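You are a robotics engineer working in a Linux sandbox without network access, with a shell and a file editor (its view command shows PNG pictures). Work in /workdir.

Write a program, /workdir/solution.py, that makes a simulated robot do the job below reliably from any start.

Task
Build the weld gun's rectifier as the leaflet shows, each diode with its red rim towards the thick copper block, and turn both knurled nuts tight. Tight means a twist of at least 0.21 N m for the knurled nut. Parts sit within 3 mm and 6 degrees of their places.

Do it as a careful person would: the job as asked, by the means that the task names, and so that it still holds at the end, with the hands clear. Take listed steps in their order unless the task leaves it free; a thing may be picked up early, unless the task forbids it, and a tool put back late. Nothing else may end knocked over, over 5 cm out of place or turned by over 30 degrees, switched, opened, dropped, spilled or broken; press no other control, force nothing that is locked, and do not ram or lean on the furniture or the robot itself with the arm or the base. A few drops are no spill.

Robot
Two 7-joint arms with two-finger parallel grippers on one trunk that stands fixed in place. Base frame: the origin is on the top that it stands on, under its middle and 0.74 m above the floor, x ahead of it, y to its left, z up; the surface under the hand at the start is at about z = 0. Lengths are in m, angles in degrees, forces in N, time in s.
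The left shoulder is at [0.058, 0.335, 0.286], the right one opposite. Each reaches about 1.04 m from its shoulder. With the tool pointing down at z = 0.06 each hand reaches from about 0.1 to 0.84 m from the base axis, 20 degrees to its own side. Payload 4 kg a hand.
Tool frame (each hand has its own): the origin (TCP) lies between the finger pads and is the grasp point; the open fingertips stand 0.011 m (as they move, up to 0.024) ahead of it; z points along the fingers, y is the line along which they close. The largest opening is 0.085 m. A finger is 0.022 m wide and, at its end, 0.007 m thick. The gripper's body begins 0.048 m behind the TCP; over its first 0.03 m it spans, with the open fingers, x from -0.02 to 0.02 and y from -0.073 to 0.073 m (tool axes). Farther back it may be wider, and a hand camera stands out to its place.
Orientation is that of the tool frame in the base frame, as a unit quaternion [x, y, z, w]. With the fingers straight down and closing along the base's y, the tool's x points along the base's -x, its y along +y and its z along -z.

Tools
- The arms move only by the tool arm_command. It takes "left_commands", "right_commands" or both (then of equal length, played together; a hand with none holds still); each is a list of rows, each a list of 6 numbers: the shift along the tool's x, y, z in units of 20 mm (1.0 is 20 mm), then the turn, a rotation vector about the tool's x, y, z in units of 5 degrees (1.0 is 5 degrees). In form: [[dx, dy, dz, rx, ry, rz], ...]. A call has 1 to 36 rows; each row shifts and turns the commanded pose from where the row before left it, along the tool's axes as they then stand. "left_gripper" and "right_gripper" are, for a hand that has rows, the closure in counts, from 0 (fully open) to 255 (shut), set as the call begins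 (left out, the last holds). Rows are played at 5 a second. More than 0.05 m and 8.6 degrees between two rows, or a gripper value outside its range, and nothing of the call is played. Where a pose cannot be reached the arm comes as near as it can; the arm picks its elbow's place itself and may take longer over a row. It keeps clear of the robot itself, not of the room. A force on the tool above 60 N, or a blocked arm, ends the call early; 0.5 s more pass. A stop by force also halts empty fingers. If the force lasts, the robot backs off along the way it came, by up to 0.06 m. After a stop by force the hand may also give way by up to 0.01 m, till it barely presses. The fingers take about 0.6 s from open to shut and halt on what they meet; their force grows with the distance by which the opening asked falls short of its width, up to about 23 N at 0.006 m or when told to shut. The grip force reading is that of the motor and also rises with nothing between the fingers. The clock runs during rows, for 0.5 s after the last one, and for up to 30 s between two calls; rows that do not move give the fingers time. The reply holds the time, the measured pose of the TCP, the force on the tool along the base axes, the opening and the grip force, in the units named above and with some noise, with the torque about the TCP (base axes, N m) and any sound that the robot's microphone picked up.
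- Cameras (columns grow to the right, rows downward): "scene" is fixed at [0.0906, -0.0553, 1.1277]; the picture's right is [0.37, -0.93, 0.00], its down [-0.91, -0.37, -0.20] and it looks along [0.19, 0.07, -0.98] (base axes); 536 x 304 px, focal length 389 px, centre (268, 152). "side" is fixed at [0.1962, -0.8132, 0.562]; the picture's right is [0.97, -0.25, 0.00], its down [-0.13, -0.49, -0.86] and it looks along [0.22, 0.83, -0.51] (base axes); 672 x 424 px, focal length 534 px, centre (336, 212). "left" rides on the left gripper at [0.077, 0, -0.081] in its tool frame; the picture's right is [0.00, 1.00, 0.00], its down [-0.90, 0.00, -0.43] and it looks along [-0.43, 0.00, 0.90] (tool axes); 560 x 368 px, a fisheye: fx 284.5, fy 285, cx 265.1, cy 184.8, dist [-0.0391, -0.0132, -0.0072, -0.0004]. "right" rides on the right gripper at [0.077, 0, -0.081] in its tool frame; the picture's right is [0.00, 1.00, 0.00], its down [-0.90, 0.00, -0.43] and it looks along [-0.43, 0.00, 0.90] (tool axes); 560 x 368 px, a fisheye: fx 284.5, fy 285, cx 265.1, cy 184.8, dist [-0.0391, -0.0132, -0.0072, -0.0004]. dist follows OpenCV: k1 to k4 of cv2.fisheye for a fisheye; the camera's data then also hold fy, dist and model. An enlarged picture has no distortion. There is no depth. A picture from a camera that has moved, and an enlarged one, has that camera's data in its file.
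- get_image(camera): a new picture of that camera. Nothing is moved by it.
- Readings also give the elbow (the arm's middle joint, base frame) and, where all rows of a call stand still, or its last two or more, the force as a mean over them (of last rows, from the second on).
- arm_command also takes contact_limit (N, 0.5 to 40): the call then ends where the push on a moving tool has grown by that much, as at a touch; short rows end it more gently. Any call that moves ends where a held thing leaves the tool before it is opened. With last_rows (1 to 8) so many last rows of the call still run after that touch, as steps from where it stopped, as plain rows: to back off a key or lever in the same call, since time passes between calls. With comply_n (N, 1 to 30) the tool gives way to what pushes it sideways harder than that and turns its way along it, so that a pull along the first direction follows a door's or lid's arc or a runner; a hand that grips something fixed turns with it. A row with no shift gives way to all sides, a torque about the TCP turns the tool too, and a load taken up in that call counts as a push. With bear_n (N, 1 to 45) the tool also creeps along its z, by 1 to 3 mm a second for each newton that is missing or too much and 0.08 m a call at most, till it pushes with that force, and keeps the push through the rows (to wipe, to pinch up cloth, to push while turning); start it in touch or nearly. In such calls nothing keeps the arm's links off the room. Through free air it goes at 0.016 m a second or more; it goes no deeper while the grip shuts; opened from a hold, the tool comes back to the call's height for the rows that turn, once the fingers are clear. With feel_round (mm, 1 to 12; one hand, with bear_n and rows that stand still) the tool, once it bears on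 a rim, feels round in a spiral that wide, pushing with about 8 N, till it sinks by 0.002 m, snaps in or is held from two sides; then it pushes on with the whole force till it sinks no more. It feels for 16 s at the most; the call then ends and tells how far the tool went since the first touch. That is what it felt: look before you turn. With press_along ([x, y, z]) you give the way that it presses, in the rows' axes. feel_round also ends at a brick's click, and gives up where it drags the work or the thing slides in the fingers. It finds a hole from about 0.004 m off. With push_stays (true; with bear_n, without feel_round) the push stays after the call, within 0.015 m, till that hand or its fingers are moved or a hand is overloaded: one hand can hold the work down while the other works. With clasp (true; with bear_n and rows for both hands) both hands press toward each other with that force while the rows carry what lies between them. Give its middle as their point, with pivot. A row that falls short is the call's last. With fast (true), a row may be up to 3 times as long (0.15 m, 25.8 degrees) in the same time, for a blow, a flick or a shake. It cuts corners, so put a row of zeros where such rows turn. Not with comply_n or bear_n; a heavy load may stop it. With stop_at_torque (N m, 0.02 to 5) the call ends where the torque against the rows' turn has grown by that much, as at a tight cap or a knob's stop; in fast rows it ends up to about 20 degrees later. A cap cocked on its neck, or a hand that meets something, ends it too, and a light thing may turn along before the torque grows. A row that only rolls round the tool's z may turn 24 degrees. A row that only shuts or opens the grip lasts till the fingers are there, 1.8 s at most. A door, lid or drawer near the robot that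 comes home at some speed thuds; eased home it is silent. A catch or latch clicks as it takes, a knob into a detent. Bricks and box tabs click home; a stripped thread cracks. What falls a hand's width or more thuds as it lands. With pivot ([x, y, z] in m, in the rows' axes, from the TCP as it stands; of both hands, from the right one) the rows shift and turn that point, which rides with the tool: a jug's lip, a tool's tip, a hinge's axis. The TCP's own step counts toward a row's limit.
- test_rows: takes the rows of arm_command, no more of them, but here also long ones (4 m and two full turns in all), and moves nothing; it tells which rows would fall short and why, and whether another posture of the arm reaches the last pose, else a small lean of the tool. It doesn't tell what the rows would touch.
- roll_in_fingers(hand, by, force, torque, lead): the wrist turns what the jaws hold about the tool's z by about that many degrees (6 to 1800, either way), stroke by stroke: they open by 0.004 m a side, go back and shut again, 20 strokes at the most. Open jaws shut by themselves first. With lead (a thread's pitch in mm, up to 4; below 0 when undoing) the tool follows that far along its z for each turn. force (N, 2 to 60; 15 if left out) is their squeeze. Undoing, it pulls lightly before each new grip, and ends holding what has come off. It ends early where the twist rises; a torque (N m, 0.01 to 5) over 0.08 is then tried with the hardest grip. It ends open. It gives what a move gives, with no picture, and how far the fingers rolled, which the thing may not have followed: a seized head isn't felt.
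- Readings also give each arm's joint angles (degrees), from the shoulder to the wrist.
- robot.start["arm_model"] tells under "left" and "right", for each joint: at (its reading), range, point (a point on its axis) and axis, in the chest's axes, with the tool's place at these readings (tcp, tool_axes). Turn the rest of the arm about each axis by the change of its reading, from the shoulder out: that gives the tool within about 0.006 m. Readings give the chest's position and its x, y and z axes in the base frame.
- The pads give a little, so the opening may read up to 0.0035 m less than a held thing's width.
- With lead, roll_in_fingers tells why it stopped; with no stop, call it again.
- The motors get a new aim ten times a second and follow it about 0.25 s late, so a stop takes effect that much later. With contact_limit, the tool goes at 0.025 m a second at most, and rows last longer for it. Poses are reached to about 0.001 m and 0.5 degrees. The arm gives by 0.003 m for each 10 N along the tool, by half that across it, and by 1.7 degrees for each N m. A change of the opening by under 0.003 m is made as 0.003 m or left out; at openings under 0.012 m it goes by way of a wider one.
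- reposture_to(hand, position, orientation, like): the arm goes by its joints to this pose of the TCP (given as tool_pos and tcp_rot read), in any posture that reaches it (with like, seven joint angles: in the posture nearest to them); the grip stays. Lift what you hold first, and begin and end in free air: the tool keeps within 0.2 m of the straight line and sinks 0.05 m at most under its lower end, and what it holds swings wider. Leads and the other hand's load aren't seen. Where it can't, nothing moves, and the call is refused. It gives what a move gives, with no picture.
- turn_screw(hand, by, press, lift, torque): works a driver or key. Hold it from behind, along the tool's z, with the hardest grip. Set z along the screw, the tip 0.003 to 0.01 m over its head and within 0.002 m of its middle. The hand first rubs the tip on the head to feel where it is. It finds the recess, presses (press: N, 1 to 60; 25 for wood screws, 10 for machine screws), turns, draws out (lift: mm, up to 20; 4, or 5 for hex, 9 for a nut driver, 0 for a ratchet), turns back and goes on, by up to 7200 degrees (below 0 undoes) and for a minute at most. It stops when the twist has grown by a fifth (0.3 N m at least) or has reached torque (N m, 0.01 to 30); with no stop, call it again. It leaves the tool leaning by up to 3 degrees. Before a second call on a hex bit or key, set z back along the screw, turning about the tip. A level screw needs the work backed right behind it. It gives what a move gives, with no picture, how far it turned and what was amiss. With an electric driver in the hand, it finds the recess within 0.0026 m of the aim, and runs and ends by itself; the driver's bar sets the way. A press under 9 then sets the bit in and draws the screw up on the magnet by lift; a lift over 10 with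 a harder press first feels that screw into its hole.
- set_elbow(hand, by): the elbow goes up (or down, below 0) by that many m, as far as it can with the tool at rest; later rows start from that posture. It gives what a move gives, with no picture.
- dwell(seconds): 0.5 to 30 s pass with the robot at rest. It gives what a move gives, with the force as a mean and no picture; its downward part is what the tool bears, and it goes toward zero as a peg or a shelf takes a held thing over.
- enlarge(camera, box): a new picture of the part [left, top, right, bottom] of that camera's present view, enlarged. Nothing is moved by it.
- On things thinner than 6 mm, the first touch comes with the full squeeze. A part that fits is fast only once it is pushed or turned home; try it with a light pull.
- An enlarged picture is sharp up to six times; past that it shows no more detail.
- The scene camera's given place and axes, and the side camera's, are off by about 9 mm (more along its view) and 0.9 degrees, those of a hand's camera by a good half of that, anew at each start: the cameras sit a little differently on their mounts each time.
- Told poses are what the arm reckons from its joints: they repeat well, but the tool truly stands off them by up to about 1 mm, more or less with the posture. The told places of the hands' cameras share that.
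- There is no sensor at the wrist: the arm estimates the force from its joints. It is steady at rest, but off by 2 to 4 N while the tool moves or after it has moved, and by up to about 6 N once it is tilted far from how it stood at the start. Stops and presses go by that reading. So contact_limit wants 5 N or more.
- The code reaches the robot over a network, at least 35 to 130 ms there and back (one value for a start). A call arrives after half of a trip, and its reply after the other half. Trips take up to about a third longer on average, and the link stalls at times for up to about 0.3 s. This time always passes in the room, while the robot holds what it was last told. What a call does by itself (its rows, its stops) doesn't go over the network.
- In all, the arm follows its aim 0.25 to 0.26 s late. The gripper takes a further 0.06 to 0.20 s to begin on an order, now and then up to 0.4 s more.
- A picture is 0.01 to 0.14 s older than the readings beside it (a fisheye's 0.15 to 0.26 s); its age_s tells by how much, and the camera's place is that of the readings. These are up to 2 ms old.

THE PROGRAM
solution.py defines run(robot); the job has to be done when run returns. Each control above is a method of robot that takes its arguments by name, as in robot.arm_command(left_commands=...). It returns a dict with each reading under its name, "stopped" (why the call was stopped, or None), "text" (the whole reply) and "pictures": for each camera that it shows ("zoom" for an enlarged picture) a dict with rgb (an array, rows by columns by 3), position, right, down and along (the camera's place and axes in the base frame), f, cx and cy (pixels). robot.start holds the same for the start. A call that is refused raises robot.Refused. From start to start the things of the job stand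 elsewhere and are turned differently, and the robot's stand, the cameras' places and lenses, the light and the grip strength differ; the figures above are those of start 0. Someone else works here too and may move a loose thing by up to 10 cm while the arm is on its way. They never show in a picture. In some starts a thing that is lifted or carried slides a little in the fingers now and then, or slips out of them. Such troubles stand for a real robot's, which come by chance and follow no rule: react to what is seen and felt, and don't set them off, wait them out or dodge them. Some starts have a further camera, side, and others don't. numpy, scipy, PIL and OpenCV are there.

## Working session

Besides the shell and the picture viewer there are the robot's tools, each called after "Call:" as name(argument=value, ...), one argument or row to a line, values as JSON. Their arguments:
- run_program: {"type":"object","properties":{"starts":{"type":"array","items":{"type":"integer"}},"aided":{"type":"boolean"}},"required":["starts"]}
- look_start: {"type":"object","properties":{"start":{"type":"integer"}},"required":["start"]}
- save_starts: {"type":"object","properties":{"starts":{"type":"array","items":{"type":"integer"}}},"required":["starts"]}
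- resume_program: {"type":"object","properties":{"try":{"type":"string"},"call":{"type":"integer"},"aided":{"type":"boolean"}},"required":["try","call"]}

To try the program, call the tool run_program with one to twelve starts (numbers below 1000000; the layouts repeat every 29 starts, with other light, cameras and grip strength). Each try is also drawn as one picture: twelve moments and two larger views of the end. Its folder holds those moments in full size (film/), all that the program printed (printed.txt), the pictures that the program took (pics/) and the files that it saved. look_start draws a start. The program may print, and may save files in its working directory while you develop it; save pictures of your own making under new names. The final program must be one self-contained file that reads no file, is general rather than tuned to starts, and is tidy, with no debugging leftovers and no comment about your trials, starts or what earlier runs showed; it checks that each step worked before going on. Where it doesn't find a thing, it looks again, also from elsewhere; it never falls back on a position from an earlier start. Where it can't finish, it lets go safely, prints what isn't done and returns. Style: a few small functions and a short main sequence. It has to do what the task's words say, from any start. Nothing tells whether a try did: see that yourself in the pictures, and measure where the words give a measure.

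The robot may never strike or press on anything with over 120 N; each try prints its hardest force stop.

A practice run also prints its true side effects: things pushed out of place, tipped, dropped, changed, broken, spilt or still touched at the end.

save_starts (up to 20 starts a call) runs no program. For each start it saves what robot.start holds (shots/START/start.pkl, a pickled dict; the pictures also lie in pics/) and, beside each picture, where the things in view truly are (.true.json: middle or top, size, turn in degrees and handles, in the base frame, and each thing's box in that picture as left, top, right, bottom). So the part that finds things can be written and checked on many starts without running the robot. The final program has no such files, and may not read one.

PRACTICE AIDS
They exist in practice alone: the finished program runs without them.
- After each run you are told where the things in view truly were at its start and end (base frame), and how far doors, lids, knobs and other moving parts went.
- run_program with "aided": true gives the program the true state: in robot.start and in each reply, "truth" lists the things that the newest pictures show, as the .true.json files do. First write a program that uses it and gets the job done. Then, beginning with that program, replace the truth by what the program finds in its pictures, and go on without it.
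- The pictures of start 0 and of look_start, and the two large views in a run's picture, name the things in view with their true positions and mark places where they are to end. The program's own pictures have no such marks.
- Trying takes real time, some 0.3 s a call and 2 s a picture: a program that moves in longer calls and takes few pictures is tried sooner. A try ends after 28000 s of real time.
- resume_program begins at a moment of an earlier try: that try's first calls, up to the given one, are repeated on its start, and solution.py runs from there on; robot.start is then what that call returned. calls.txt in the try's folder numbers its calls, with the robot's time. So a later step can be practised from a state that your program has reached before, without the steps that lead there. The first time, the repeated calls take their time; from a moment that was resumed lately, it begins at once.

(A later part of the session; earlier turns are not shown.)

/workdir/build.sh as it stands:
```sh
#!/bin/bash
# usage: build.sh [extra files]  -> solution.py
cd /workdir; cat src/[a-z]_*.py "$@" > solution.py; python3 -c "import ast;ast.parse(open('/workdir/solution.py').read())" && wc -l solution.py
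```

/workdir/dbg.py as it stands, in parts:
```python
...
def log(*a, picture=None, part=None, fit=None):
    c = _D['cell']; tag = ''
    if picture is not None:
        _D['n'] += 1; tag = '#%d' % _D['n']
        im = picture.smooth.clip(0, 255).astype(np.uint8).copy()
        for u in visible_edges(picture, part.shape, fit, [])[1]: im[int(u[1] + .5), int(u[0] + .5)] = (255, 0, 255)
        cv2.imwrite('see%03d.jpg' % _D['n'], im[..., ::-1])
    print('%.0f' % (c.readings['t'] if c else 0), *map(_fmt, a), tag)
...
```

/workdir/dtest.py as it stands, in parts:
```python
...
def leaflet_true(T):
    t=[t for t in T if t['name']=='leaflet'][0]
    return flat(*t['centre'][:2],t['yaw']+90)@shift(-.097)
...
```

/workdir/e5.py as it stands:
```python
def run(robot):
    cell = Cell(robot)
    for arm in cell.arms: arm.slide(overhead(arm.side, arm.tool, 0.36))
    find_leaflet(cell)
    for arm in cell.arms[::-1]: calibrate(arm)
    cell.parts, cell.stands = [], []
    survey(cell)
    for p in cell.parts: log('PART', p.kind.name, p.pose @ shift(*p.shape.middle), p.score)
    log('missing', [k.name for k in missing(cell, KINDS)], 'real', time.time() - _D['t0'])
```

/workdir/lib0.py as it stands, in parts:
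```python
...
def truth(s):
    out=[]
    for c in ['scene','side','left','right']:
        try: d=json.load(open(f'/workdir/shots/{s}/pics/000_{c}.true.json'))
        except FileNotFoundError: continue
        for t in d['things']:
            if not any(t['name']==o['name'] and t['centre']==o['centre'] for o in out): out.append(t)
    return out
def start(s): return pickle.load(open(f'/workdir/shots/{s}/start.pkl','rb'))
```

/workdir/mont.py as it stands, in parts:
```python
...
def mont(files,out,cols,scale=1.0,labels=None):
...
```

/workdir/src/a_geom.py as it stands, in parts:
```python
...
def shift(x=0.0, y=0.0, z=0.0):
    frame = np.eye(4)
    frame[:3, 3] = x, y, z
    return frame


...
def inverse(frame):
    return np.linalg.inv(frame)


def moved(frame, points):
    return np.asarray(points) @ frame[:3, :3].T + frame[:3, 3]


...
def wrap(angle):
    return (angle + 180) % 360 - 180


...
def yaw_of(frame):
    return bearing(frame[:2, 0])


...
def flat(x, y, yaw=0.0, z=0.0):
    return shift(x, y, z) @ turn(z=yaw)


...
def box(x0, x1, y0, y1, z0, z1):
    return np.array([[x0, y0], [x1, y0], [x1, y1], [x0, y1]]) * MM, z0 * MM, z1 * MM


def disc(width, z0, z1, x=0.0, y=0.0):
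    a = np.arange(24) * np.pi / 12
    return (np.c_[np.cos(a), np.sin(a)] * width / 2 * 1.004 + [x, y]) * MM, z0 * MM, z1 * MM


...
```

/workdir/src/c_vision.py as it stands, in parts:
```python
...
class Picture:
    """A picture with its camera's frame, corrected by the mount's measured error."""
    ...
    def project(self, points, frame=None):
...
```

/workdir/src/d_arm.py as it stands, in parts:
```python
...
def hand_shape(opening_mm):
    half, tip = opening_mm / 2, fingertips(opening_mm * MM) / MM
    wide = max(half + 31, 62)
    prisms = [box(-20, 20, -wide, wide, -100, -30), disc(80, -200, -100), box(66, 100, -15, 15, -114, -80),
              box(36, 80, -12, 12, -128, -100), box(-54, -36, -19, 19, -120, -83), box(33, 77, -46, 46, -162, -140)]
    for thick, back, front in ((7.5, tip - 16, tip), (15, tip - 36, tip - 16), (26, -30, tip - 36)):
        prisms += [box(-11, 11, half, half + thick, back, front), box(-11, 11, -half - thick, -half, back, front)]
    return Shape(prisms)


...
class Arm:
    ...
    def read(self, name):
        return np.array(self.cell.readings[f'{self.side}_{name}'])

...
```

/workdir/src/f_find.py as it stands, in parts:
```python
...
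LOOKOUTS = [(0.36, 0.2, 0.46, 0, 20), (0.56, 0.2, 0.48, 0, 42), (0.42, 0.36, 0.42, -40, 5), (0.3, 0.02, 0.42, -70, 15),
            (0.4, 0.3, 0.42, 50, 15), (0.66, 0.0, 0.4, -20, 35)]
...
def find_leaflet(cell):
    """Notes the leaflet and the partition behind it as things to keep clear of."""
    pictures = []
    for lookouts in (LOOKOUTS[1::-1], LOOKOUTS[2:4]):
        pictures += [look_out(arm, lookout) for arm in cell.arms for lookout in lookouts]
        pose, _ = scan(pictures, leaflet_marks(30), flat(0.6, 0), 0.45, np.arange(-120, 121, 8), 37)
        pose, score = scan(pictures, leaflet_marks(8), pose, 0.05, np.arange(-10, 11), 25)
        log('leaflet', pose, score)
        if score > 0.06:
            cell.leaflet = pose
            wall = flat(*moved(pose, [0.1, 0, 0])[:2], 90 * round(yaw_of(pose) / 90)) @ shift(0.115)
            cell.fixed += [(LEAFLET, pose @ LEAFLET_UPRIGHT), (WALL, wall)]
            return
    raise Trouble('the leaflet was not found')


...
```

```bash
cd /workdir && python3 - <<'E'
import re
p='src/d_arm.py'; s=open(p).read()
s=s.replace("""    prisms = [box(-20, 20, -wide, wide, -100, -30), disc(80, -200, -100), box(66, 100, -15, 15, -114, -80),
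              box(36, 80, -12, 12, -128, -100), box(-54, -36, -19, 19, -120, -83), box(33, 77, -46, 46, -162, -140)]
    for thick, back, front in ((7.5, tip - 16, tip), (15, tip - 36, tip - 16), (26, -30, tip - 36)):
""","""    prisms = [box(-20, 20, -wide, wide, -100, -48), disc(80, -200, -100), box(66, 100, -15, 15, -114, -80),
              box(36, 80, -12, 12, -128, -100), box(-54, -36, -19, 19, -120, -83), box(33, 77, -46, 46, -162, -140)]
    prisms += [box(-20, 20, half, wide, -48, -30), box(-20, 20, -wide, -half, -48, -30)]
    for thick, back, front in ((7.5, tip - 16, tip), (15, tip - 36, tip - 16), (26, -30, tip - 36)):
""")
open(p,'w').write(s)
p='src/f_find.py'; s=open(p).read()
s=s.replace("""    for lookouts in (LOOKOUTS[1::-1], LOOKOUTS[2:4]):""","""    for lookouts in (LOOKOUTS[:2], LOOKOUTS[2:4]):""")
open(p,'w').write(s)
E
./build.sh dbg.py e5.py; cat lib0.py; cat dtest.py | head -60
```

```text
895 solution.py
import json,pickle,glob,numpy as np
def truth(s):
    out=[]
    for c in ['scene','side','left','right']:
        try: d=json.load(open(f'/workdir/shots/{s}/pics/000_{c}.true.json'))
        except FileNotFoundError: continue
        for t in d['things']:
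            if not any(t['name']==o['name'] and t['centre']==o['centre'] for o in out): out.append(t)
    return out
def start(s): return pickle.load(open(f'/workdir/shots/{s}/start.pkl','rb'))
import glob,sys,time
for f in sorted(glob.glob('/workdir/src/[a-f]_*.py')): exec(open(f).read())
from lib0 import *
np.set_printoptions(precision=3,suppress=True,linewidth=200)
NAME={'tie plate':BASE,'insulating sleeve':SLEEVE,'insulating board':BOARD,'thin copper plate':PLATE,'welding diode':DIODE,'thick copper block':BLOCK,'thrust puck':PUCK,'disc spring':SPRING,'steel yoke':YOKE,'knurled nut':NUT}
def leaflet_true(T):
    t=[t for t in T if t['name']=='leaflet'][0]
    return flat(*t['centre'][:2],t['yaw']+90)@shift(-.097)
if __name__=='__main__':
  for f in sorted(glob.glob('runs/008_start*/log.pkl')):
    s=int(f.split('start')[1].split('/')[0]); T=truth(s); lf=leaflet_true(T); seen={}
    for tag,c,d in pickle.load(open(f,'rb')):
        if tag=='B' and c=='scene': continue
        p=Picture(d); p.bench=bench_tone(p); t0=time.time(); fp=[]
        if p.bench is None: print('no bench'); continue
        for k in KINDS:
            for pose in candidates(p,k,STANDS.get(k,[0])[0]*MM,[(LEAFLET,lf@LEAFLET_UPRIGHT)]):
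                ds=[(np.linalg.norm(moved(pose,k.shape.middle)[:2]-t['centre'][:2]),i) for i,t in enumerate(T) if NAME.get(t['name']) is k]
                if min(ds)[0]<.035: seen.setdefault(min(ds)[1],[]).append((tag+c[0],round(min(ds)[0]*1000),round(wrap((yaw_of(pose)-T[min(ds)[1]]['yaw'])*2)/2) if k.period else ''))
                else: fp.append(k.name.split()[-1])
        print(s,tag,c,p.bench,'%.1fs'%(time.time()-t0),'false',fp)
    for i,t in enumerate(T):
        if t['name']!='leaflet': print('    ',t['name'],seen.get(i))
```

Call:
run_program(
  starts=[0,7,9,14],
)

```text
start 0: the program crashed; ended at 59 s after 55 calls; force stops 0; side effects: none; picture: runs/010_start0/film.png
truly, at the start (base frame, m): tie plate middle [0.232, 0.073, 0.056], turned 62.0 degrees; insulating sleeve middle [0.235, 0.219, 0.043], turned -90.0 degrees; insulating sleeve middle [0.235, 0.171, 0.043], turned -90.0 degrees; insulating board middle [0.43, 0.25, 0.016], turned -90.0 degrees; thin copper plate middle [0.352, 0.054, 0.006], turned 99.0 degrees; welding diode middle [0.182, 0.232, 0.007], turned 1.0 degrees; thick copper block middle [0.299, -0.142, 0.008], turned 103.0 degrees; welding diode middle [0.197, -0.096, 0.007], turned 123.0 degrees; thin copper plate middle [0.31, 0.467, 0.006], turned 20.0 degrees; thrust puck middle [0.446, -0.021, 0.007], turned 75.0 degrees; disc spring middle [0.43, -0.085, 0.017], turned -90.0 degrees; steel yoke middle [0.484, -0.306, 0.006], turned -108.0 degrees; knurled nut middle [0.414, -0.233, 0.009], turned -71.0 degrees; knurled nut middle [0.214, -0.302, 0.009], turned -146.0 degrees; leaflet middle [0.63, 0.074, 0.133], turned -79.0 degrees
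truly, at the end (base frame, m): tie plate middle [0.232, 0.073, 0.056], turned 62.0 degrees; insulating sleeve middle [0.235, 0.219, 0.043], turned -90.0 degrees; insulating sleeve middle [0.235, 0.171, 0.043], turned -90.0 degrees; insulating board middle [0.43, 0.25, 0.016], turned -90.0 degrees; thin copper plate middle [0.352, 0.054, 0.006], turned 99.0 degrees; welding diode middle [0.182, 0.232, 0.007], turned 1.0 degrees; thick copper block middle [0.299, -0.142, 0.008], turned 103.0 degrees; welding diode middle [0.197, -0.096, 0.007], turned 123.0 degrees; thin copper plate middle [0.31, 0.467, 0.006], turned 20.0 degrees; thrust puck middle [0.446, -0.021, 0.007], turned 75.0 degrees; disc spring middle [0.43, -0.085, 0.017], turned -90.0 degrees; steel yoke middle [0.484, -0.306, 0.006], turned -108.0 degrees; knurled nut middle [0.414, -0.233, 0.009], turned -71.0 degrees; knurled nut middle [0.214, -0.302, 0.009], turned -146.0 degrees; leaflet middle [0.63, 0.074, 0.133], turned -79.0 degrees
er plate (289.6 -140.4 0.0 y-81.0 t0.0) d [0.0 0.0 0.0 | 0.0 0.0 -0.0] score 0.00 edges 0.00 #17
47  go r (300.0 -20.0 420.0 y70.0 t15.0) elbow 0.01 [ 16   2 -32  87  -5  78  22] 
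47   see r tie plate (234.3 74.7 0.0 y63.0 t0.0) d [0.0 0.0 0.0 | 0.0 0.0 -0.0] score 0.00 edges 0.00 #18
47   see r thick copper block (364.8 61.2 0.0 y99.0 t0.0) d [0.0 0.0 0.0 | 0.0 0.0 -0.0] score 0.00 edges 0.00 #19
47   see r thick copper block (287.2 -138.0 0.0 y-81.0 t0.0) d [-0.0 0.0 0.0 | 0.0 0.0 -0.0] score 0.00 edges 0.00 #20
47   see r thin copper plate (364.8 61.2 0.0 y99.0 t0.0) d [0.0 0.0 0.0 | 0.0 0.0 -0.0] score 0.00 edges 0.00 #21
47   see r thin copper plate (285.6 -141.2 0.0 y-81.0 t0.0) d [0.0 0.0 0.0 | 0.0 0.0 -0.0] score 0.00 edges 0.00 #22
47   see r insulating board (432.0 252.2 14.0 y90.0 t0.0) d [0.0 0.0 0.0 | 0.0 0.0 0.0] score 0.00 edges 0.00 #23
53  go r (400.0 -300.0 420.0 y-50.0 t15.0) elbow 0.00 [  1  -1 -15  89  13  86 -66] 
53   see r tie plate (480.7 -2.0 0.0 y72.0 t0.0) d [-0.0 0.0 0.0 | 0.0 0.0 -0.0] score 0.00 edges 0.00 #24
53   see r thick copper block (291.2 -149.2 0.0 y-81.0 t0.0) d [0.0 -0.0 0.0 | 0.0 0.0 -0.0] score 0.00 edges 0.00 #25
53   see r thick copper block (368.0 51.6 0.0 y99.0 t0.0) d [-0.0 0.0 0.0 | 0.0 0.0 -0.0] score 0.00 edges 0.00 #26
53   see r thin copper plate (289.6 -146.0 0.0 y-81.0 t0.0) d [0.0 0.0 0.0 | 0.0 0.0 -0.0] score 0.00 edges 0.00 #27
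53   see r thin copper plate (368.0 54.0 0.0 y99.0 t0.0) d [0.0 0.0 0.0 | 0.0 0.0 -0.0] score 0.00 edges 0.00 #28
58  go r (660.0 0.0 400.0 y20.0 t35.0) elbow 0.06 [ 16  31 -30  62  30  58 -26] 
58   see r tie plate (710.0 -756.7 0.0 y0.0 t0.0) d [0.0 0.0 0.0 | 0.0 0.0 0.0] score 0.00 edges 0.00 #29
58   see r thick copper block (321.7 451.7 0.0 y18.0 t0.0) d [-0.0 0.0 0.0 | 0.0 0.0 0.0] score 0.00 edges 0.00 #30
58   see r thin copper plate (317.7 457.3 0.0 y18.0 t0.0) d [-0.0 0.0 0.0 | 0.0 0.0 0.0] score 0.00 edges 0.00 #31
Traceback (most recent call last):
  File "solution.py", line 891, in run
    for arm in cell.arms[::-1]: calibrate(arm)
                                ~~~~~~~~~^^^^^
  File "solution.py", line 857, in calibrate
    raise Trouble(f'the {arm.side} camera could not be calibrated')
<run_path>.Trouble: the right camera could not be calibrated

start 7: the program crashed; ended at 160 s after 119 calls; force stops 0; side effects: none; picture: runs/010_start7/film.png
truly, at the start (base frame, m): tie plate middle [0.57, -0.122, 0.056], turned 72.0 degrees; insulating sleeve middle [0.431, -0.115, 0.043], turned 0.0 degrees; insulating sleeve middle [0.479, -0.115, 0.043], turned 0.0 degrees; insulating board middle [0.4, 0.08, 0.016], turned 0.0 degrees; thin copper plate middle [0.489, -0.283, 0.006], turned -93.0 degrees; welding diode middle [0.53, 0.063, 0.007], turned -97.0 degrees; thick copper block middle [0.647, -0.262, 0.008], turned -160.0 degrees; welding diode middle [0.691, -0.078, 0.007], turned -58.0 degrees; thin copper plate middle [0.171, -0.158, 0.006], turned 149.0 degrees; thrust puck middle [0.829, -0.123, 0.007], turned -21.0 degrees; disc spring middle [0.735, 0.08, 0.017], turned 0.0 degrees; steel yoke middle [0.901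, 0.119, 0.006], turned 34.0 degrees; knurled nut middle [0.745, -0.162, 0.009], turned 137.0 degrees; knurled nut middle [0.86, 0.034, 0.009], turned 72.0 degrees; leaflet middle [0.564, 0.254, 0.133], turned 6.0 degrees
truly, at the end (base frame, m): tie plate middle [0.57, -0.122, 0.056], turned 72.0 degrees; insulating sleeve middle [0.431, -0.115, 0.043], turned 0.0 degrees; insulating sleeve middle [0.479, -0.115, 0.043], turned 0.0 degrees; insulating board middle [0.4, 0.08, 0.016], turned 0.0 degrees; thin copper plate middle [0.489, -0.283, 0.006], turned -93.0 degrees; welding diode middle [0.53, 0.063, 0.007], turned -97.0 degrees; thick copper block middle [0.647, -0.262, 0.008], turned -160.0 degrees; welding diode middle [0.691, -0.078, 0.007], turned -58.0 degrees; thin copper plate middle [0.171, -0.158, 0.006], turned 149.0 degrees; thrust puck middle [0.829, -0.123, 0.007], turned -21.0 degrees; disc spring middle [0.735, 0.08, 0.017], turned 0.0 degrees; steel yoke middle [0.901, 0.119, 0.006], turned 34.0 degrees; knurled nut middle [0.745, -0.162, 0.009], turned 137.0 degrees; knurled nut middle [0.86, 0.034, 0.009], turned 72.0 degrees; leaflet middle [0.564, 0.254, 0.133], turned 6.0 degrees
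 400.0 y20.0 t35.0) elbow 0.15 [  3  40 -65  62  57  69 -39] 
127   see r tie plate (572.0 -105.3 0.0 y63.0 t0.0) d [0.0 0.0 0.0 | 0.0 0.0 -0.0] score 0.00 edges 0.00 #62
127   see r tie plate (678.5 -188.4 -0.0 y36.0 t0.0) d [-6.4 -0.1 -0.0 | 0.0 0.0 9.0] score 0.06 edges 0.08 #63
133  go r (477.2 -280.8 170.0 y-123.3 t0.0) elbow 0.10 [ -20   29  -38  103   21   55 -150] 
133   see r thin copper plate (479.0 -282.6 -4.1 y-94.2 t0.8) d [1.7 2.0 -4.1 | -0.8 -0.2 -0.1] score 0.41 edges 0.42 #64
137  go r (454.7 -236.1 280.0 y-63.3 t0.0) elbow 0.13 [ -27   26  -60   93   23   75 -100] 
137   see r thin copper plate (476.7 -277.8 -1.9 y-95.2 t0.3) d [-3.0 -0.7 -1.8 | -0.0 -0.3 -1.1] score 0.36 edges 0.37 #65
140  go r (417.6 -287.8 150.0 y6.7 t0.0) elbow 0.22 [-41  41 -73 114  46  61 -47] 
140   see r thin copper plate (471.9 -281.8 -0.4 y-94.8 t0.3) d [1.3 -5.1 -0.4 | 0.2 -0.1 -0.7] score 0.28 edges 0.30 #66
143  go r (507.0 -277.3 300.0 y6.7 t0.0) elbow 0.20 [-34  39 -77  82  38  88 -34] 
143   see r thin copper plate (476.2 -279.3 -1.6 y-93.9 t1.5) d [-1.4 -1.1 -1.5 | 1.4 0.3 0.1] score 0.37 edges 0.38 #67
147  go r (481.8 -261.3 170.0 y76.7 t0.0) elbow 0.30 [-35  56 -86 100  57  81  15] 
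147   see r thin copper plate (476.6 -279.8 0.5 y-93.9 t0.4) d [-0.9 -0.7 0.5 | -0.4 -0.2 0.2] score 0.31 edges 0.38 #68
150  go r (513.6 -315.1 260.0 y136.7 t0.0) elbow 0.32 [ -39   59 -100   86   60  101   84] 
150   see r thin copper plate (477.6 -286.1 -1.2 y-94.0 t0.3) d [5.3 0.8 -1.1 | -0.3 0.0 0.1] score 0.30 edges 0.31 #69
156  go r (353.5 93.2 280.0 y-20.0 t0.0) elbow 0.13 [ 28  39 -54  70  31  85 -98] 
156   see r insulating board (397.6 81.5 13.9 y-0.5 t0.0) d [-2.9 5.4 -0.2 | 0.0 0.0 -0.1] score 0.40 edges 0.40 #70
160  go r (361.9 30.1 150.0 y50.0 t0.0) elbow 0.22 [ 13  50 -68  94  49  70 -41] 
160   see r insulating board (399.6 75.7 12.6 y-0.6 t0.5) d [-0.9 -0.4 -1.4 | 0.3 -0.4 -0.1] score 0.43 edges 0.49 #71
Traceback (most recent call last):
  File "solution.py", line 891, in run
    for arm in cell.arms[::-1]: calibrate(arm)
                                ~~~~~~~~~^^^^^
  File "solution.py", line 857, in calibrate
    raise Trouble(f'the {arm.side} camera could not be calibrated')
<run_path>.Trouble: the right camera could not be calibrated

start 9: the program crashed; ended at 54 s after 54 calls; force stops 0; side effects: none; picture: runs/010_start9/film.png
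truly, at the start (base frame, m): tie plate middle [0.039, -0.193, 0.056], turned 93.0 degrees; insulating sleeve middle [0.185, 0.169, 0.043], turned -90.0 degrees; insulating sleeve middle [0.185, 0.121, 0.043], turned -90.0 degrees; insulating board middle [0.38, 0.2, 0.016], turned -90.0 degrees; thin copper plate middle [0.238, 0.002, 0.006], turned -83.0 degrees; welding diode middle [0.31, 0.123, 0.007], turned -87.0 degrees; thick copper block middle [0.259, -0.419, 0.008], turned 24.0 degrees; welding diode middle [0.16, -0.235, 0.007], turned -142.0 degrees; thin copper plate middle [0.245, 0.351, 0.006], turned 128.0 degrees; thrust puck middle [0.263, -0.179, 0.007], turned 89.0 degrees; disc spring middle [0.38, -0.135, 0.017], turned -90.0 degrees; steel yoke middle [0.454, -0.351, 0.006], turned 70.0 degrees; knurled nut middle [0.365, -0.195, 0.009], turned -33.0 degrees; knurled nut middle [0.378, -0.319, 0.009], turned -133.0 degrees; leaflet middle [0.554, -0.041, 0.133], turned -94.0 degrees
truly, at the end (base frame, m): tie plate middle [0.039, -0.193, 0.056], turned 93.0 degrees; insulating sleeve middle [0.185, 0.169, 0.043], turned -90.0 degrees; insulating sleeve middle [0.185, 0.121, 0.043], turned -90.0 degrees; insulating board middle [0.38, 0.2, 0.016], turned -90.0 degrees; thin copper plate middle [0.238, 0.002, 0.006], turned -83.0 degrees; welding diode middle [0.31, 0.123, 0.007], turned -87.0 degrees; thick copper block middle [0.259, -0.419, 0.008], turned 24.0 degrees; welding diode middle [0.16, -0.235, 0.007], turned -142.0 degrees; thin copper plate middle [0.245, 0.351, 0.006], turned 128.0 degrees; thrust puck middle [0.263, -0.179, 0.007], turned 89.0 degrees; disc spring middle [0.38, -0.135, 0.017], turned -90.0 degrees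; steel yoke middle [0.454, -0.351, 0.006], turned 70.0 degrees; knurled nut middle [0.365, -0.195, 0.009], turned -33.0 degrees; knurled nut middle [0.378, -0.319, 0.009], turned -133.0 degrees
90.0 t0.0) d [0.0 0.0 0.0 | 0.0 0.0 0.0] score 0.00 edges 0.00 #21
46  go r (300.0 -20.0 420.0 y70.0 t15.0) elbow 0.01 [ 26   1 -22  86  -5  79  22] 
46   see r tie plate (33.3 -182.7 0.0 y90.0 t0.0) d [0.0 0.0 0.0 | 0.0 0.0 0.0] score 0.00 edges 0.00 #22
46   see r tie plate (-43.3 -78.0 0.0 y27.0 t0.0) d [0.0 0.0 0.0 | 0.0 0.0 0.0] score 0.00 edges 0.00 #23
46   see r tie plate (423.3 -316.7 0.0 y99.0 t0.0) d [0.0 -0.0 0.0 | 0.0 0.0 -0.0] score 0.00 edges 0.00 #24
46   see r tie plate (169.0 162.7 0.0 y90.0 t0.0) d [0.0 0.0 0.0 | 0.0 0.0 0.0] score 0.00 edges 0.00 #25
46   see r thick copper block (221.6 6.0 0.0 y-81.0 t0.0) d [-0.0 -0.0 0.0 | 0.0 0.0 -0.0] score 0.00 edges 0.00 #26
46   see r thick copper block (245.6 364.3 0.0 y126.0 t0.0) d [-0.0 -0.0 0.0 | 0.0 0.0 0.0] score 0.00 edges 0.00 #27
46   see r thin copper plate (220.8 4.4 0.0 y-81.0 t0.0) d [0.0 -0.0 0.0 | 0.0 0.0 -0.0] score 0.00 edges 0.00 #28
46   see r thin copper plate (248.8 364.3 0.0 y126.0 t0.0) d [-0.0 -0.0 0.0 | 0.0 0.0 0.0] score 0.00 edges 0.00 #29
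46   see r insulating board (374.4 208.4 14.0 y90.0 t0.0) d [0.0 0.0 0.0 | 0.0 0.0 0.0] score 0.00 edges 0.00 #30
53  go r (400.0 -300.0 420.0 y-50.0 t15.0) elbow 0.00 [ 10  -2  -7  90  13  86 -67] 
53   see r thick copper block (257.6 -410.8 0.0 y-153.0 t0.0) d [-0.0 0.0 0.0 | 0.0 0.0 0.0] score 0.00 edges 0.00 #31
53   see r thin copper plate (256.8 -411.6 0.0 y-153.0 t0.0) d [-0.0 -0.0 0.0 | 0.0 0.0 0.0] score 0.00 edges 0.00 #32
Traceback (most recent call last):
  File "solution.py", line 891, in run
    for arm in cell.arms[::-1]: calibrate(arm)
                                ~~~~~~~~~^^^^^
  File "solution.py", line 845, in calibrate
    spot_parts(arm, look_out(arm, lookout), (BASE, BLOCK, PLATE, BOARD))
                    ~~~~~~~~^^^^^^^^^^^^^^
  File "solution.py", line 713, in look_out
    travel(arm, tool_frame([x, side * y, z], side * yaw, lean))
    ~~~~~~^^^^^^^^^^^^^^^^^^^^^^^^^^^^^^^^^^^^^^^^^^^^^^^^^^^^^
  File "solution.py", line 697, in travel
    go(arm, goal)
    ~~^^^^^^^^^^^
  File "solution.py", line 884, in go
    _go(arm, goal)
    ~~~^^^^^^^^^^^
  File "solution.py", line 683, in go
    raise Trouble(f'the {arm.side} hand has no free way')
<run_path>.Trouble: the right hand has no free way

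start 14: the program crashed; ended at 28 s after 12 calls; force stops 0; side effects: none; picture: runs/010_start14/film.png
truly, at the start (base frame, m): tie plate middle [0.548, 0.076, 0.056], turned 95.0 degrees; insulating sleeve middle [0.769, 0.115, 0.043], turned -180.0 degrees; insulating sleeve middle [0.721, 0.115, 0.043], turned -180.0 degrees; insulating board middle [0.797, -0.078, 0.016], turned -180.0 degrees; thin copper plate middle [0.762, 0.212, 0.006], turned 166.0 degrees; welding diode middle [0.647, 0.027, 0.007], turned -100.0 degrees; thick copper block middle [0.237, 0.257, 0.008], turned 135.0 degrees; welding diode middle [0.303, -0.112, 0.007], turned 103.0 degrees; thin copper plate middle [0.978, 0.042, 0.006], turned -61.0 degrees; thrust puck middle [0.697, -0.079, 0.007], turned 93.0 degrees; disc spring middle [0.465, -0.08, 0.017], turned 180.0 degrees; steel yoke middle [0.56, -0.063, 0.006], turned -65.0 degrees; knurled nut middle [0.209, 0.151, 0.009], turned -90.0 degrees; knurled nut middle [0.525, 0.2, 0.009], turned -92.0 degrees; leaflet middle [0.628, -0.282, 0.133], turned -167.0 degrees
truly, at the end (base frame, m): tie plate middle [0.548, 0.076, 0.056], turned 95.0 degrees; insulating sleeve middle [0.769, 0.115, 0.043], turned -180.0 degrees; insulating sleeve middle [0.721, 0.115, 0.043], turned -180.0 degrees; insulating board middle [0.797, -0.078, 0.016], turned -180.0 degrees; thin copper plate middle [0.762, 0.212, 0.006], turned 166.0 degrees; welding diode middle [0.647, 0.027, 0.007], turned -100.0 degrees; thick copper block middle [0.237, 0.257, 0.008], turned 135.0 degrees; welding diode middle [0.303, -0.112, 0.007], turned 103.0 degrees; thin copper plate middle [0.978, 0.042, 0.006], turned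 -61.0 degrees; thrust puck middle [0.697, -0.079, 0.007], turned 93.0 degrees; disc spring middle [0.465, -0.08, 0.017], turned 180.0 degrees; steel yoke middle [0.56, -0.063, 0.006], turned -65.0 degrees; knurled nut middle [0.209, 0.151, 0.009], turned -90.0 degrees; knurled nut middle [0.525, 0.2, 0.009], turned -92.0 degrees; leaflet middle [0.628, -0.282, 0.133], turned -167.0 degrees
9  go r (658.4 -330.0 724.1 y0.0 t62.0) elbow 0.01 [-6  8 -7 50  2 60 -1] 
15  go l (360.0 200.0 460.0 y0.0 t20.0) elbow 0.12 [-35 -17 -44  90  -8  82 -10] 
18  go l (560.0 200.0 480.0 y0.0 t42.0) elbow 0.04 [-38   6 -67  87  29  55 -37] 
22  go l (658.4 330.0 724.1 y0.0 t62.0) elbow 0.07 [-38  15 -62  48  30  64 -13] 
25  go r (360.0 -200.0 460.0 y0.0 t20.0) elbow 0.03 [  7 -11 -19  90   6  82 -27] 
28  go r (560.0 -200.0 480.0 y0.0 t42.0) elbow 0.01 [  6   2 -19  88  21  53 -32] 
28 leaflet (601.8 -187.5 0.0 y-76.0 t0.0) 0.320 
Traceback (most recent call last):
  File "solution.py", line 891, in run
    for arm in cell.arms[::-1]: calibrate(arm)
                                ~~~~~~~~~^^^^^
  File "solution.py", line 845, in calibrate
    spot_parts(arm, look_out(arm, lookout), (BASE, BLOCK, PLATE, BOARD))
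                    ~~~~~~~~^^^^^^^^^^^^^^
  File "solution.py", line 713, in look_out
    travel(arm, tool_frame([x, side * y, z], side * yaw, lean))
    ~~~~~~^^^^^^^^^^^^^^^^^^^^^^^^^^^^^^^^^^^^^^^^^^^^^^^^^^^^^
  File "solution.py", line 697, in travel
    go(arm, goal)
    ~~^^^^^^^^^^^
  File "solution.py", line 884, in go
    _go(arm, goal)
    ~~~^^^^^^^^^^^
  File "solution.py", line 683, in go
    raise Trouble(f'the {arm.side} hand has no free way')
<run_path>.Trouble: the right hand has no free way
```

```bash
cd /workdir && head -40 runs/010_start0/printed.txt | cut -c1-170; ls runs/010_start0 | head -50; cat mont.py
```

```text
10  go r (658.4 -330.0 724.1 y0.0 t62.0) elbow 0.01 [-6  8 -8 49  2 60  0] 
16  go l (360.0 200.0 460.0 y0.0 t20.0) elbow 0.06 [-10 -12 -31  90   1  81 -22] 
19  go l (560.0 200.0 480.0 y0.0 t42.0) elbow 0.01 [-10   2 -35  88  22  53 -32] 
22  go l (658.4 330.0 724.1 y0.0 t62.0) elbow 0.03 [-23  10 -34  49  13  61  -6] 
26  go r (360.0 -200.0 460.0 y0.0 t20.0) elbow 0.03 [  7 -11 -20  90   5  82 -27] 
29  go r (560.0 -200.0 480.0 y0.0 t42.0) elbow 0.01 [  5   2 -20  88  21  53 -31] 
29 leaflet (540.3 56.1 0.0 y10.0 t0.0) 0.262 
33  go r (360.0 -200.0 460.0 y0.0 t20.0) elbow 0.03 [  7 -11 -19  91   5  82 -27] 
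33   see r tie plate (225.8 114.2 0.0 y153.0 t0.0) d [0.0 0.0 0.0 | 0.0 0.0 0.0] score 0.00 edges 0.00 #1
33   see r tie plate (525.6 -703.3 0.0 y90.0 t0.0) d [0.0 0.0 0.0 | 0.0 0.0 0.0] score 0.00 edges 0.00 #2
33   see r tie plate (612.0 -702.7 0.0 y90.0 t0.0) d [0.0 0.0 0.0 | 0.0 0.0 0.0] score 0.00 edges 0.00 #3
33   see r thick copper block (292.8 -143.6 0.0 y-81.0 t0.0) d [0.0 -0.0 0.0 | 0.0 0.0 -0.0] score 0.00 edges 0.00 #4
33   see r thick copper block (370.4 57.2 0.0 y99.0 t0.0) d [0.0 0.0 0.0 | 0.0 0.0 -0.0] score 0.00 edges 0.00 #5
33   see r thick copper block (319.2 454.8 0.0 y18.0 t0.0) d [0.0 0.0 0.0 | 0.0 0.0 0.0] score 0.00 edges 0.00 #6
33   see r thin copper plate (290.7 -143.1 0.0 y-81.0 t0.0) d [-0.0 0.0 0.0 | 0.0 0.0 -0.0] score 0.00 edges 0.00 #7
33   see r thin copper plate (370.4 60.4 0.0 y99.0 t0.0) d [0.0 0.0 0.0 | 0.0 0.0 -0.0] score 0.00 edges 0.00 #8
33   see r thin copper plate (319.2 460.4 0.0 y18.0 t0.0) d [0.0 0.0 0.0 | 0.0 0.0 0.0] score 0.00 edges 0.00 #9
33   see r insulating board (436.0 248.4 14.0 y90.0 t0.0) d [0.0 0.0 0.0 | 0.0 0.0 0.0] score 0.00 edges 0.00 #10
38  go r (560.0 -200.0 480.0 y0.0 t42.0) elbow 0.01 [  5   2 -19  88  21  53 -31] 
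38   see r tie plate (598.0 -702.7 0.0 y90.0 t0.0) d [0.0 0.0 0.0 | 0.0 0.0 0.0] score 0.00 edges 0.00 #11
42  go r (420.0 -360.0 420.0 y40.0 t5.0) elbow 0.01 [-14   4  -6  82  -4  91  47] 
42   see r tie plate (239.6 75.1 0.0 y63.0 t0.0) d [0.0 0.0 0.0 | 0.0 0.0 -0.0] score 0.00 edges 0.00 #12
42   see r tie plate (565.7 -702.7 0.0 y90.0 t0.0) d [0.0 0.0 0.0 | 0.0 0.0 0.0] score 0.00 edges 0.00 #13
42   see r thick copper block (370.4 58.0 0.0 y99.0 t0.0) d [0.0 0.0 0.0 | 0.0 0.0 -0.0] score 0.00 edges 0.00 #14
42   see r thick copper block (290.7 -141.4 0.0 y-81.0 t0.0) d [0.0 0.0 0.0 | 0.0 0.0 -0.0] score 0.00 edges 0.00 #15
42   see r thin copper plate (368.8 61.2 0.0 y99.0 t0.0) d [-0.0 0.0 0.0 | 0.0 0.0 -0.0] score 0.00 edges 0.00 #16
42   see r thin copper plate (289.6 -140.4 0.0 y-81.0 t0.0) d [0.0 0.0 0.0 | 0.0 0.0 -0.0] score 0.00 edges 0.00 #17
47  go r (300.0 -20.0 420.0 y70.0 t15.0) elbow 0.01 [ 16   2 -32  87  -5  78  22] 
47   see r tie plate (234.3 74.7 0.0 y63.0 t0.0) d [0.0 0.0 0.0 | 0.0 0.0 -0.0] score 0.00 edges 0.00 #18
47   see r thick copper block (364.8 61.2 0.0 y99.0 t0.0) d [0.0 0.0 0.0 | 0.0 0.0 -0.0] score 0.00 edges 0.00 #19
47   see r thick copper block (287.2 -138.0 0.0 y-81.0 t0.0) d [-0.0 0.0 0.0 | 0.0 0.0 -0.0] score 0.00 edges 0.00 #20
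47   see r thin copper plate (364.8 61.2 0.0 y99.0 t0.0) d [0.0 0.0 0.0 | 0.0 0.0 -0.0] score 0.00 edges 0.00 #21
47   see r thin copper plate (285.6 -141.2 0.0 y-81.0 t0.0) d [0.0 0.0 0.0 | 0.0 0.0 -0.0] score 0.00 edges 0.00 #22
47   see r insulating board (432.0 252.2 14.0 y90.0 t0.0) d [0.0 0.0 0.0 | 0.0 0.0 0.0] score 0.00 edges 0.00 #23
53  go r (400.0 -300.0 420.0 y-50.0 t15.0) elbow 0.00 [  1  -1 -15  89  13  86 -66] 
53   see r tie plate (480.7 -2.0 0.0 y72.0 t0.0) d [-0.0 0.0 0.0 | 0.0 0.0 -0.0] score 0.00 edges 0.00 #24
53   see r thick copper block (291.2 -149.2 0.0 y-81.0 t0.0) d [0.0 -0.0 0.0 | 0.0 0.0 -0.0] score 0.00 edges 0.00 #25
53   see r thick copper block (368.0 51.6 0.0 y99.0 t0.0) d [-0.0 0.0 0.0 | 0.0 0.0 -0.0] score 0.00 edges 0.00 #26
53   see r thin copper plate (289.6 -146.0 0.0 y-81.0 t0.0) d [0.0 0.0 0.0 | 0.0 0.0 -0.0] score 0.00 edges 0.00 #27
53   see r thin copper plate (368.0 54.0 0.0 y99.0 t0.0) d [0.0 0.0 0.0 | 0.0 0.0 -0.0] score 0.00 edges 0.00 #28
calls.txt
film
film.png
pics
printed.txt
see001.jpg
see002.jpg
see003.jpg
see004.jpg
see005.jpg
see006.jpg
see007.jpg
see008.jpg
see009.jpg
see010.jpg
see011.jpg
see012.jpg
see013.jpg
see014.jpg
see015.jpg
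see016.jpg
see017.jpg
see018.jpg
see019.jpg
see020.jpg
see021.jpg
see022.jpg
see023.jpg
see024.jpg
see025.jpg
see026.jpg
see027.jpg
see028.jpg
see029.jpg
see030.jpg
see031.jpg
solution.py
import sys
from PIL import Image, ImageDraw
def mont(files,out,cols,scale=1.0,labels=None):
    ims=[Image.open(f).convert('RGB') if isinstance(f,str) else Image.fromarray(f) for f in files]
    ims=[i.resize((int(i.width*scale),int(i.height*scale)),Image.LANCZOS) for i in ims]
    w=max(i.width for i in ims);h=max(i.height for i in ims)
    W=Image.new('RGB',(w*cols,h*((len(ims)+cols-1)//cols)))
    for k,i in enumerate(ims):
        t=labels[k] if labels else (files[k].split('/')[-1] if isinstance(files[k],str) else str(k))
        ImageDraw.Draw(i).text((3,3),t,fill='yellow'); W.paste(i,(k%cols*w,k//cols*h))
    W.save(out)
if __name__=='__main__':
    mont(sys.argv[4:],sys.argv[1],int(sys.argv[2]),float(sys.argv[3]))
```

```bash
cd /workdir && python3 mont.py tmp/m.png 2 1.0 shots/14/pics/000_scene.png shots/7/pics/000_scene.png shots/22/pics/000_scene.png shots/28/pics/000_scene.png; ls shots/14/pics shots/7/pics shots/22/pics shots/28/pics shots/10/pics shots/27/pics shots/43/pics| grep png; tail -5 runs/010_start9/printed.txt | cut -c1-150; grep -E "leaflet| go " runs/010_start9/printed.txt
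```

```text
000_left.png
000_right.png
000_scene.png
000_side.png
000_left.png
000_right.png
000_scene.png
000_side.png
000_left.png
000_right.png
000_scene.png
000_side.png
000_left.png
000_right.png
000_scene.png
000_side.png
000_left.png
000_right.png
000_scene.png
000_side.png
000_left.png
000_right.png
000_scene.png
000_side.png
000_left.png
000_right.png
000_scene.png
000_side.png
    _go(arm, goal)
    ~~~^^^^^^^^^^^
  File "solution.py", line 683, in go
    raise Trouble(f'the {arm.side} hand has no free way')
<run_path>.Trouble: the right hand has no free way
9  go r (658.4 -330.0 724.1 y0.0 t62.0) elbow 0.00 [ 6  8  8 50 -2 60  1] 
15  go l (360.0 200.0 460.0 y0.0 t20.0) elbow 0.02 [ 44 -11   8  91  13  83 -36] 
18  go l (560.0 200.0 480.0 y0.0 t42.0) elbow 0.00 [ 37   1  14  88  19  53 -30] 
21  go l (658.4 330.0 724.1 y0.0 t62.0) elbow 0.01 [17  8 22 51 -7 60  4] 
25  go r (360.0 -200.0 460.0 y0.0 t20.0) elbow 0.01 [ 21 -11  -9  91   8  82 -30] 
28  go r (560.0 -200.0 480.0 y0.0 t42.0) elbow 0.01 [ 17   1  -7  88  20  53 -30] 
28 leaflet (460.8 -31.2 0.0 y-3.0 t0.0) 0.329 
32  go r (360.0 -200.0 460.0 y0.0 t20.0) elbow 0.01 [ 19 -11 -10  91   8  82 -30] 
37  go r (560.0 -200.0 480.0 y0.0 t42.0) elbow 0.01 [ 16   1  -8  88  21  53 -31] 
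41  go r (420.0 -360.0 420.0 y40.0 t5.0) elbow 0.00 [-4  4  5 82 -4 91 48] 
46  go r (300.0 -20.0 420.0 y70.0 t15.0) elbow 0.01 [ 26   1 -22  86  -5  79  22] 
53  go r (400.0 -300.0 420.0 y-50.0 t15.0) elbow 0.00 [ 10  -2  -7  90  13  86 -67] 
```

View /workdir/runs/010_start14/film.png

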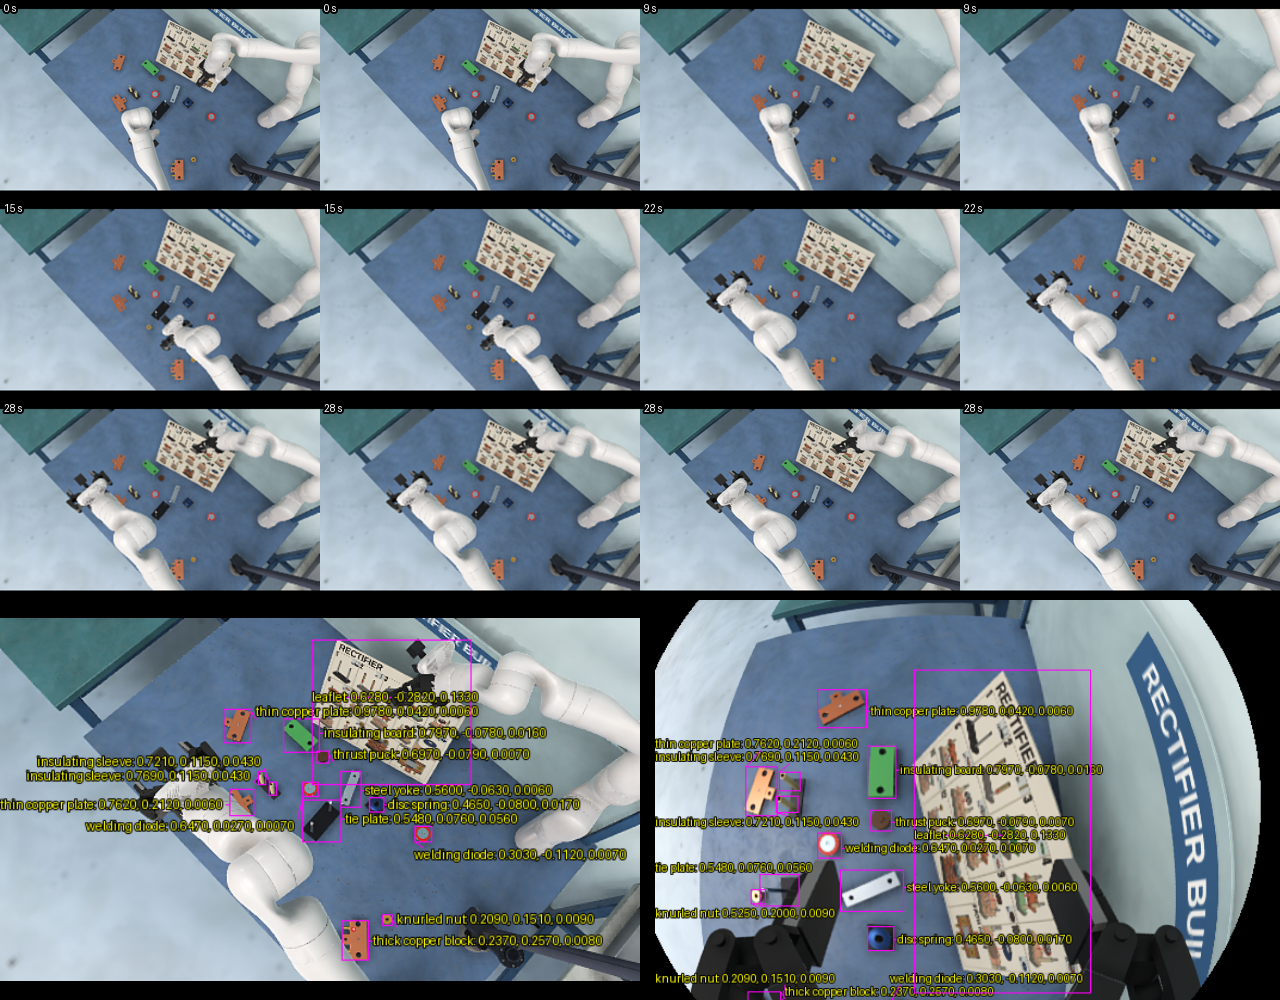

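```bash
cd /workdir && cat > t1.py <<'E'
from dtest import *
from mont import mont
ims=[];labs=[]
for s in (0,14,7):
    T=truth(s); lf=leaflet_true(T); sp=[t for t in T if t['name']=='disc spring'][0]['centre']
    y=90*round(yaw_of(lf)/90); F=flat(*sp[:2],y)
    print(s,'leaflet in spring frame',(inverse(F)@lf)[:3,3])
    for tag,c,d in pickle.load(open(f'runs/008_start{s}/log.pkl','rb')):
        if tag!='B' or c!=('left' if s==7 else 'right'): continue
        p=Picture(d); im=d['rgb'].copy()
        for x,col in ((.30,(255,0,0)),(.35,(0,255,0)),(.40,(255,0,255))):
            for z in (0,):
                P=moved(F,[[x,yy,z] for yy in np.linspace(-1,1,120)]); P=P[moved(inverse(p.frame),P)[:,2]>.05]
                for u in p.project(P): cv2.circle(im,(int(u[0]),int(u[1])),1,col,-1)
        ims.append(im); labs.append(str(s))
    d=start(s)['pictures']['side']; p=Picture(d); im=d['rgb'].copy()
    for x,col in ((.30,(255,0,0)),(.35,(0,255,0)),(.40,(255,0,255))):
        for z in (0,.45):
            P=moved(F,[[x,yy,z] for yy in np.linspace(-1,1,120)]); P=P[moved(inverse(p.frame),P)[:,2]>.05]
            for u in p.project(P): cv2.circle(im,(int(u[0]),int(u[1])),1,col,-1)
    ims.append(im); labs.append(str(s))
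mont(ims,'tmp/m.png',2,1.0,labs)
for s in range(29):
    T=truth(s); lf=leaflet_true(T); sp=[t for t in T if t['name']=='disc spring']
    if not sp: continue
    y=90*round(yaw_of(lf)/90); F=flat(*sp[0]['centre'][:2],y)
    print(s,y,np.round(sp[0]['centre'][:2],3),(inverse(F)@lf@shift(.1))[:2,3],round(wrap(yaw_of(lf)-y)),end=' | ')
E
python3 t1.py
```

```text
0 leaflet in spring frame [0.105 0.14  0.   ]
14 leaflet in spring frame [0.107 0.141 0.   ]
7 leaflet in spring frame [0.078 0.161 0.   ]
0 0 [ 0.43  -0.085] [0.203 0.16 ] 11 | 1 0 [ 0.38  -0.035] [0.214 0.094] -6 | 2 0 [ 0.38  -0.135] [0.192 0.245] 5 | 3 0 [ 0.43  -0.085] [0.155 0.05 ] 3 | 4 0 [ 0.38  -0.085] [0.21  0.164] -13 | 5 0 [ 0.43  -0.085] [0.208 0.186] 11 | 6 0 [ 0.38  -0.035] [0.2   0.137] -10 | 7 90 [0.735 0.08 ] [0.177 0.171] 6 | 8 0 [0.38  0.015] [0.219 0.142] -7 | 9 0 [ 0.38  -0.135] [0.177 0.094] -4 | 10 90 [0.735 0.08 ] [0.184 0.228] 5 | 11 0 [ 0.43  -0.135] [0.172 0.225] 0 | 12 0 [ 0.43  -0.085] [0.199 0.016] -3 | 13 0 [ 0.43  -0.185] [0.213 0.167] -8 | 14 -90 [ 0.465 -0.08 ] [0.205 0.164] 13 | 15 0 [ 0.43  -0.135] [0.204 0.172] -5 | 16 0 [ 0.43  -0.085] [0.202 0.032] 9 | 17 0 [ 0.43  -0.185] [0.198 0.179] 4 | 18 0 [ 0.43  -0.085] [0.188 0.158] 4 | 19 0 [ 0.43  -0.135] [0.18  0.191] 4 | 20 0 [0.43  0.015] [0.152 0.18 ] 1 | 21 0 [ 0.43  -0.085] [0.193 0.161] 11 | 22 90 [0.733 0.08 ] [0.173 0.19 ] 8 | 23 0 [ 0.43  -0.085] [0.16 0.18] 1 | 24 0 [ 0.43  -0.085] [0.165 0.201] 6 | 25 0 [ 0.43  -0.085] [0.164 0.243] 0 | 26 0 [ 0.43  -0.035] [0.181 0.037] 1 | 27 90 [0.735 0.08 ] [0.209 0.171] -13 | 28 90 [0.735 0.08 ] [0.205 0.042] 2 | 
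```

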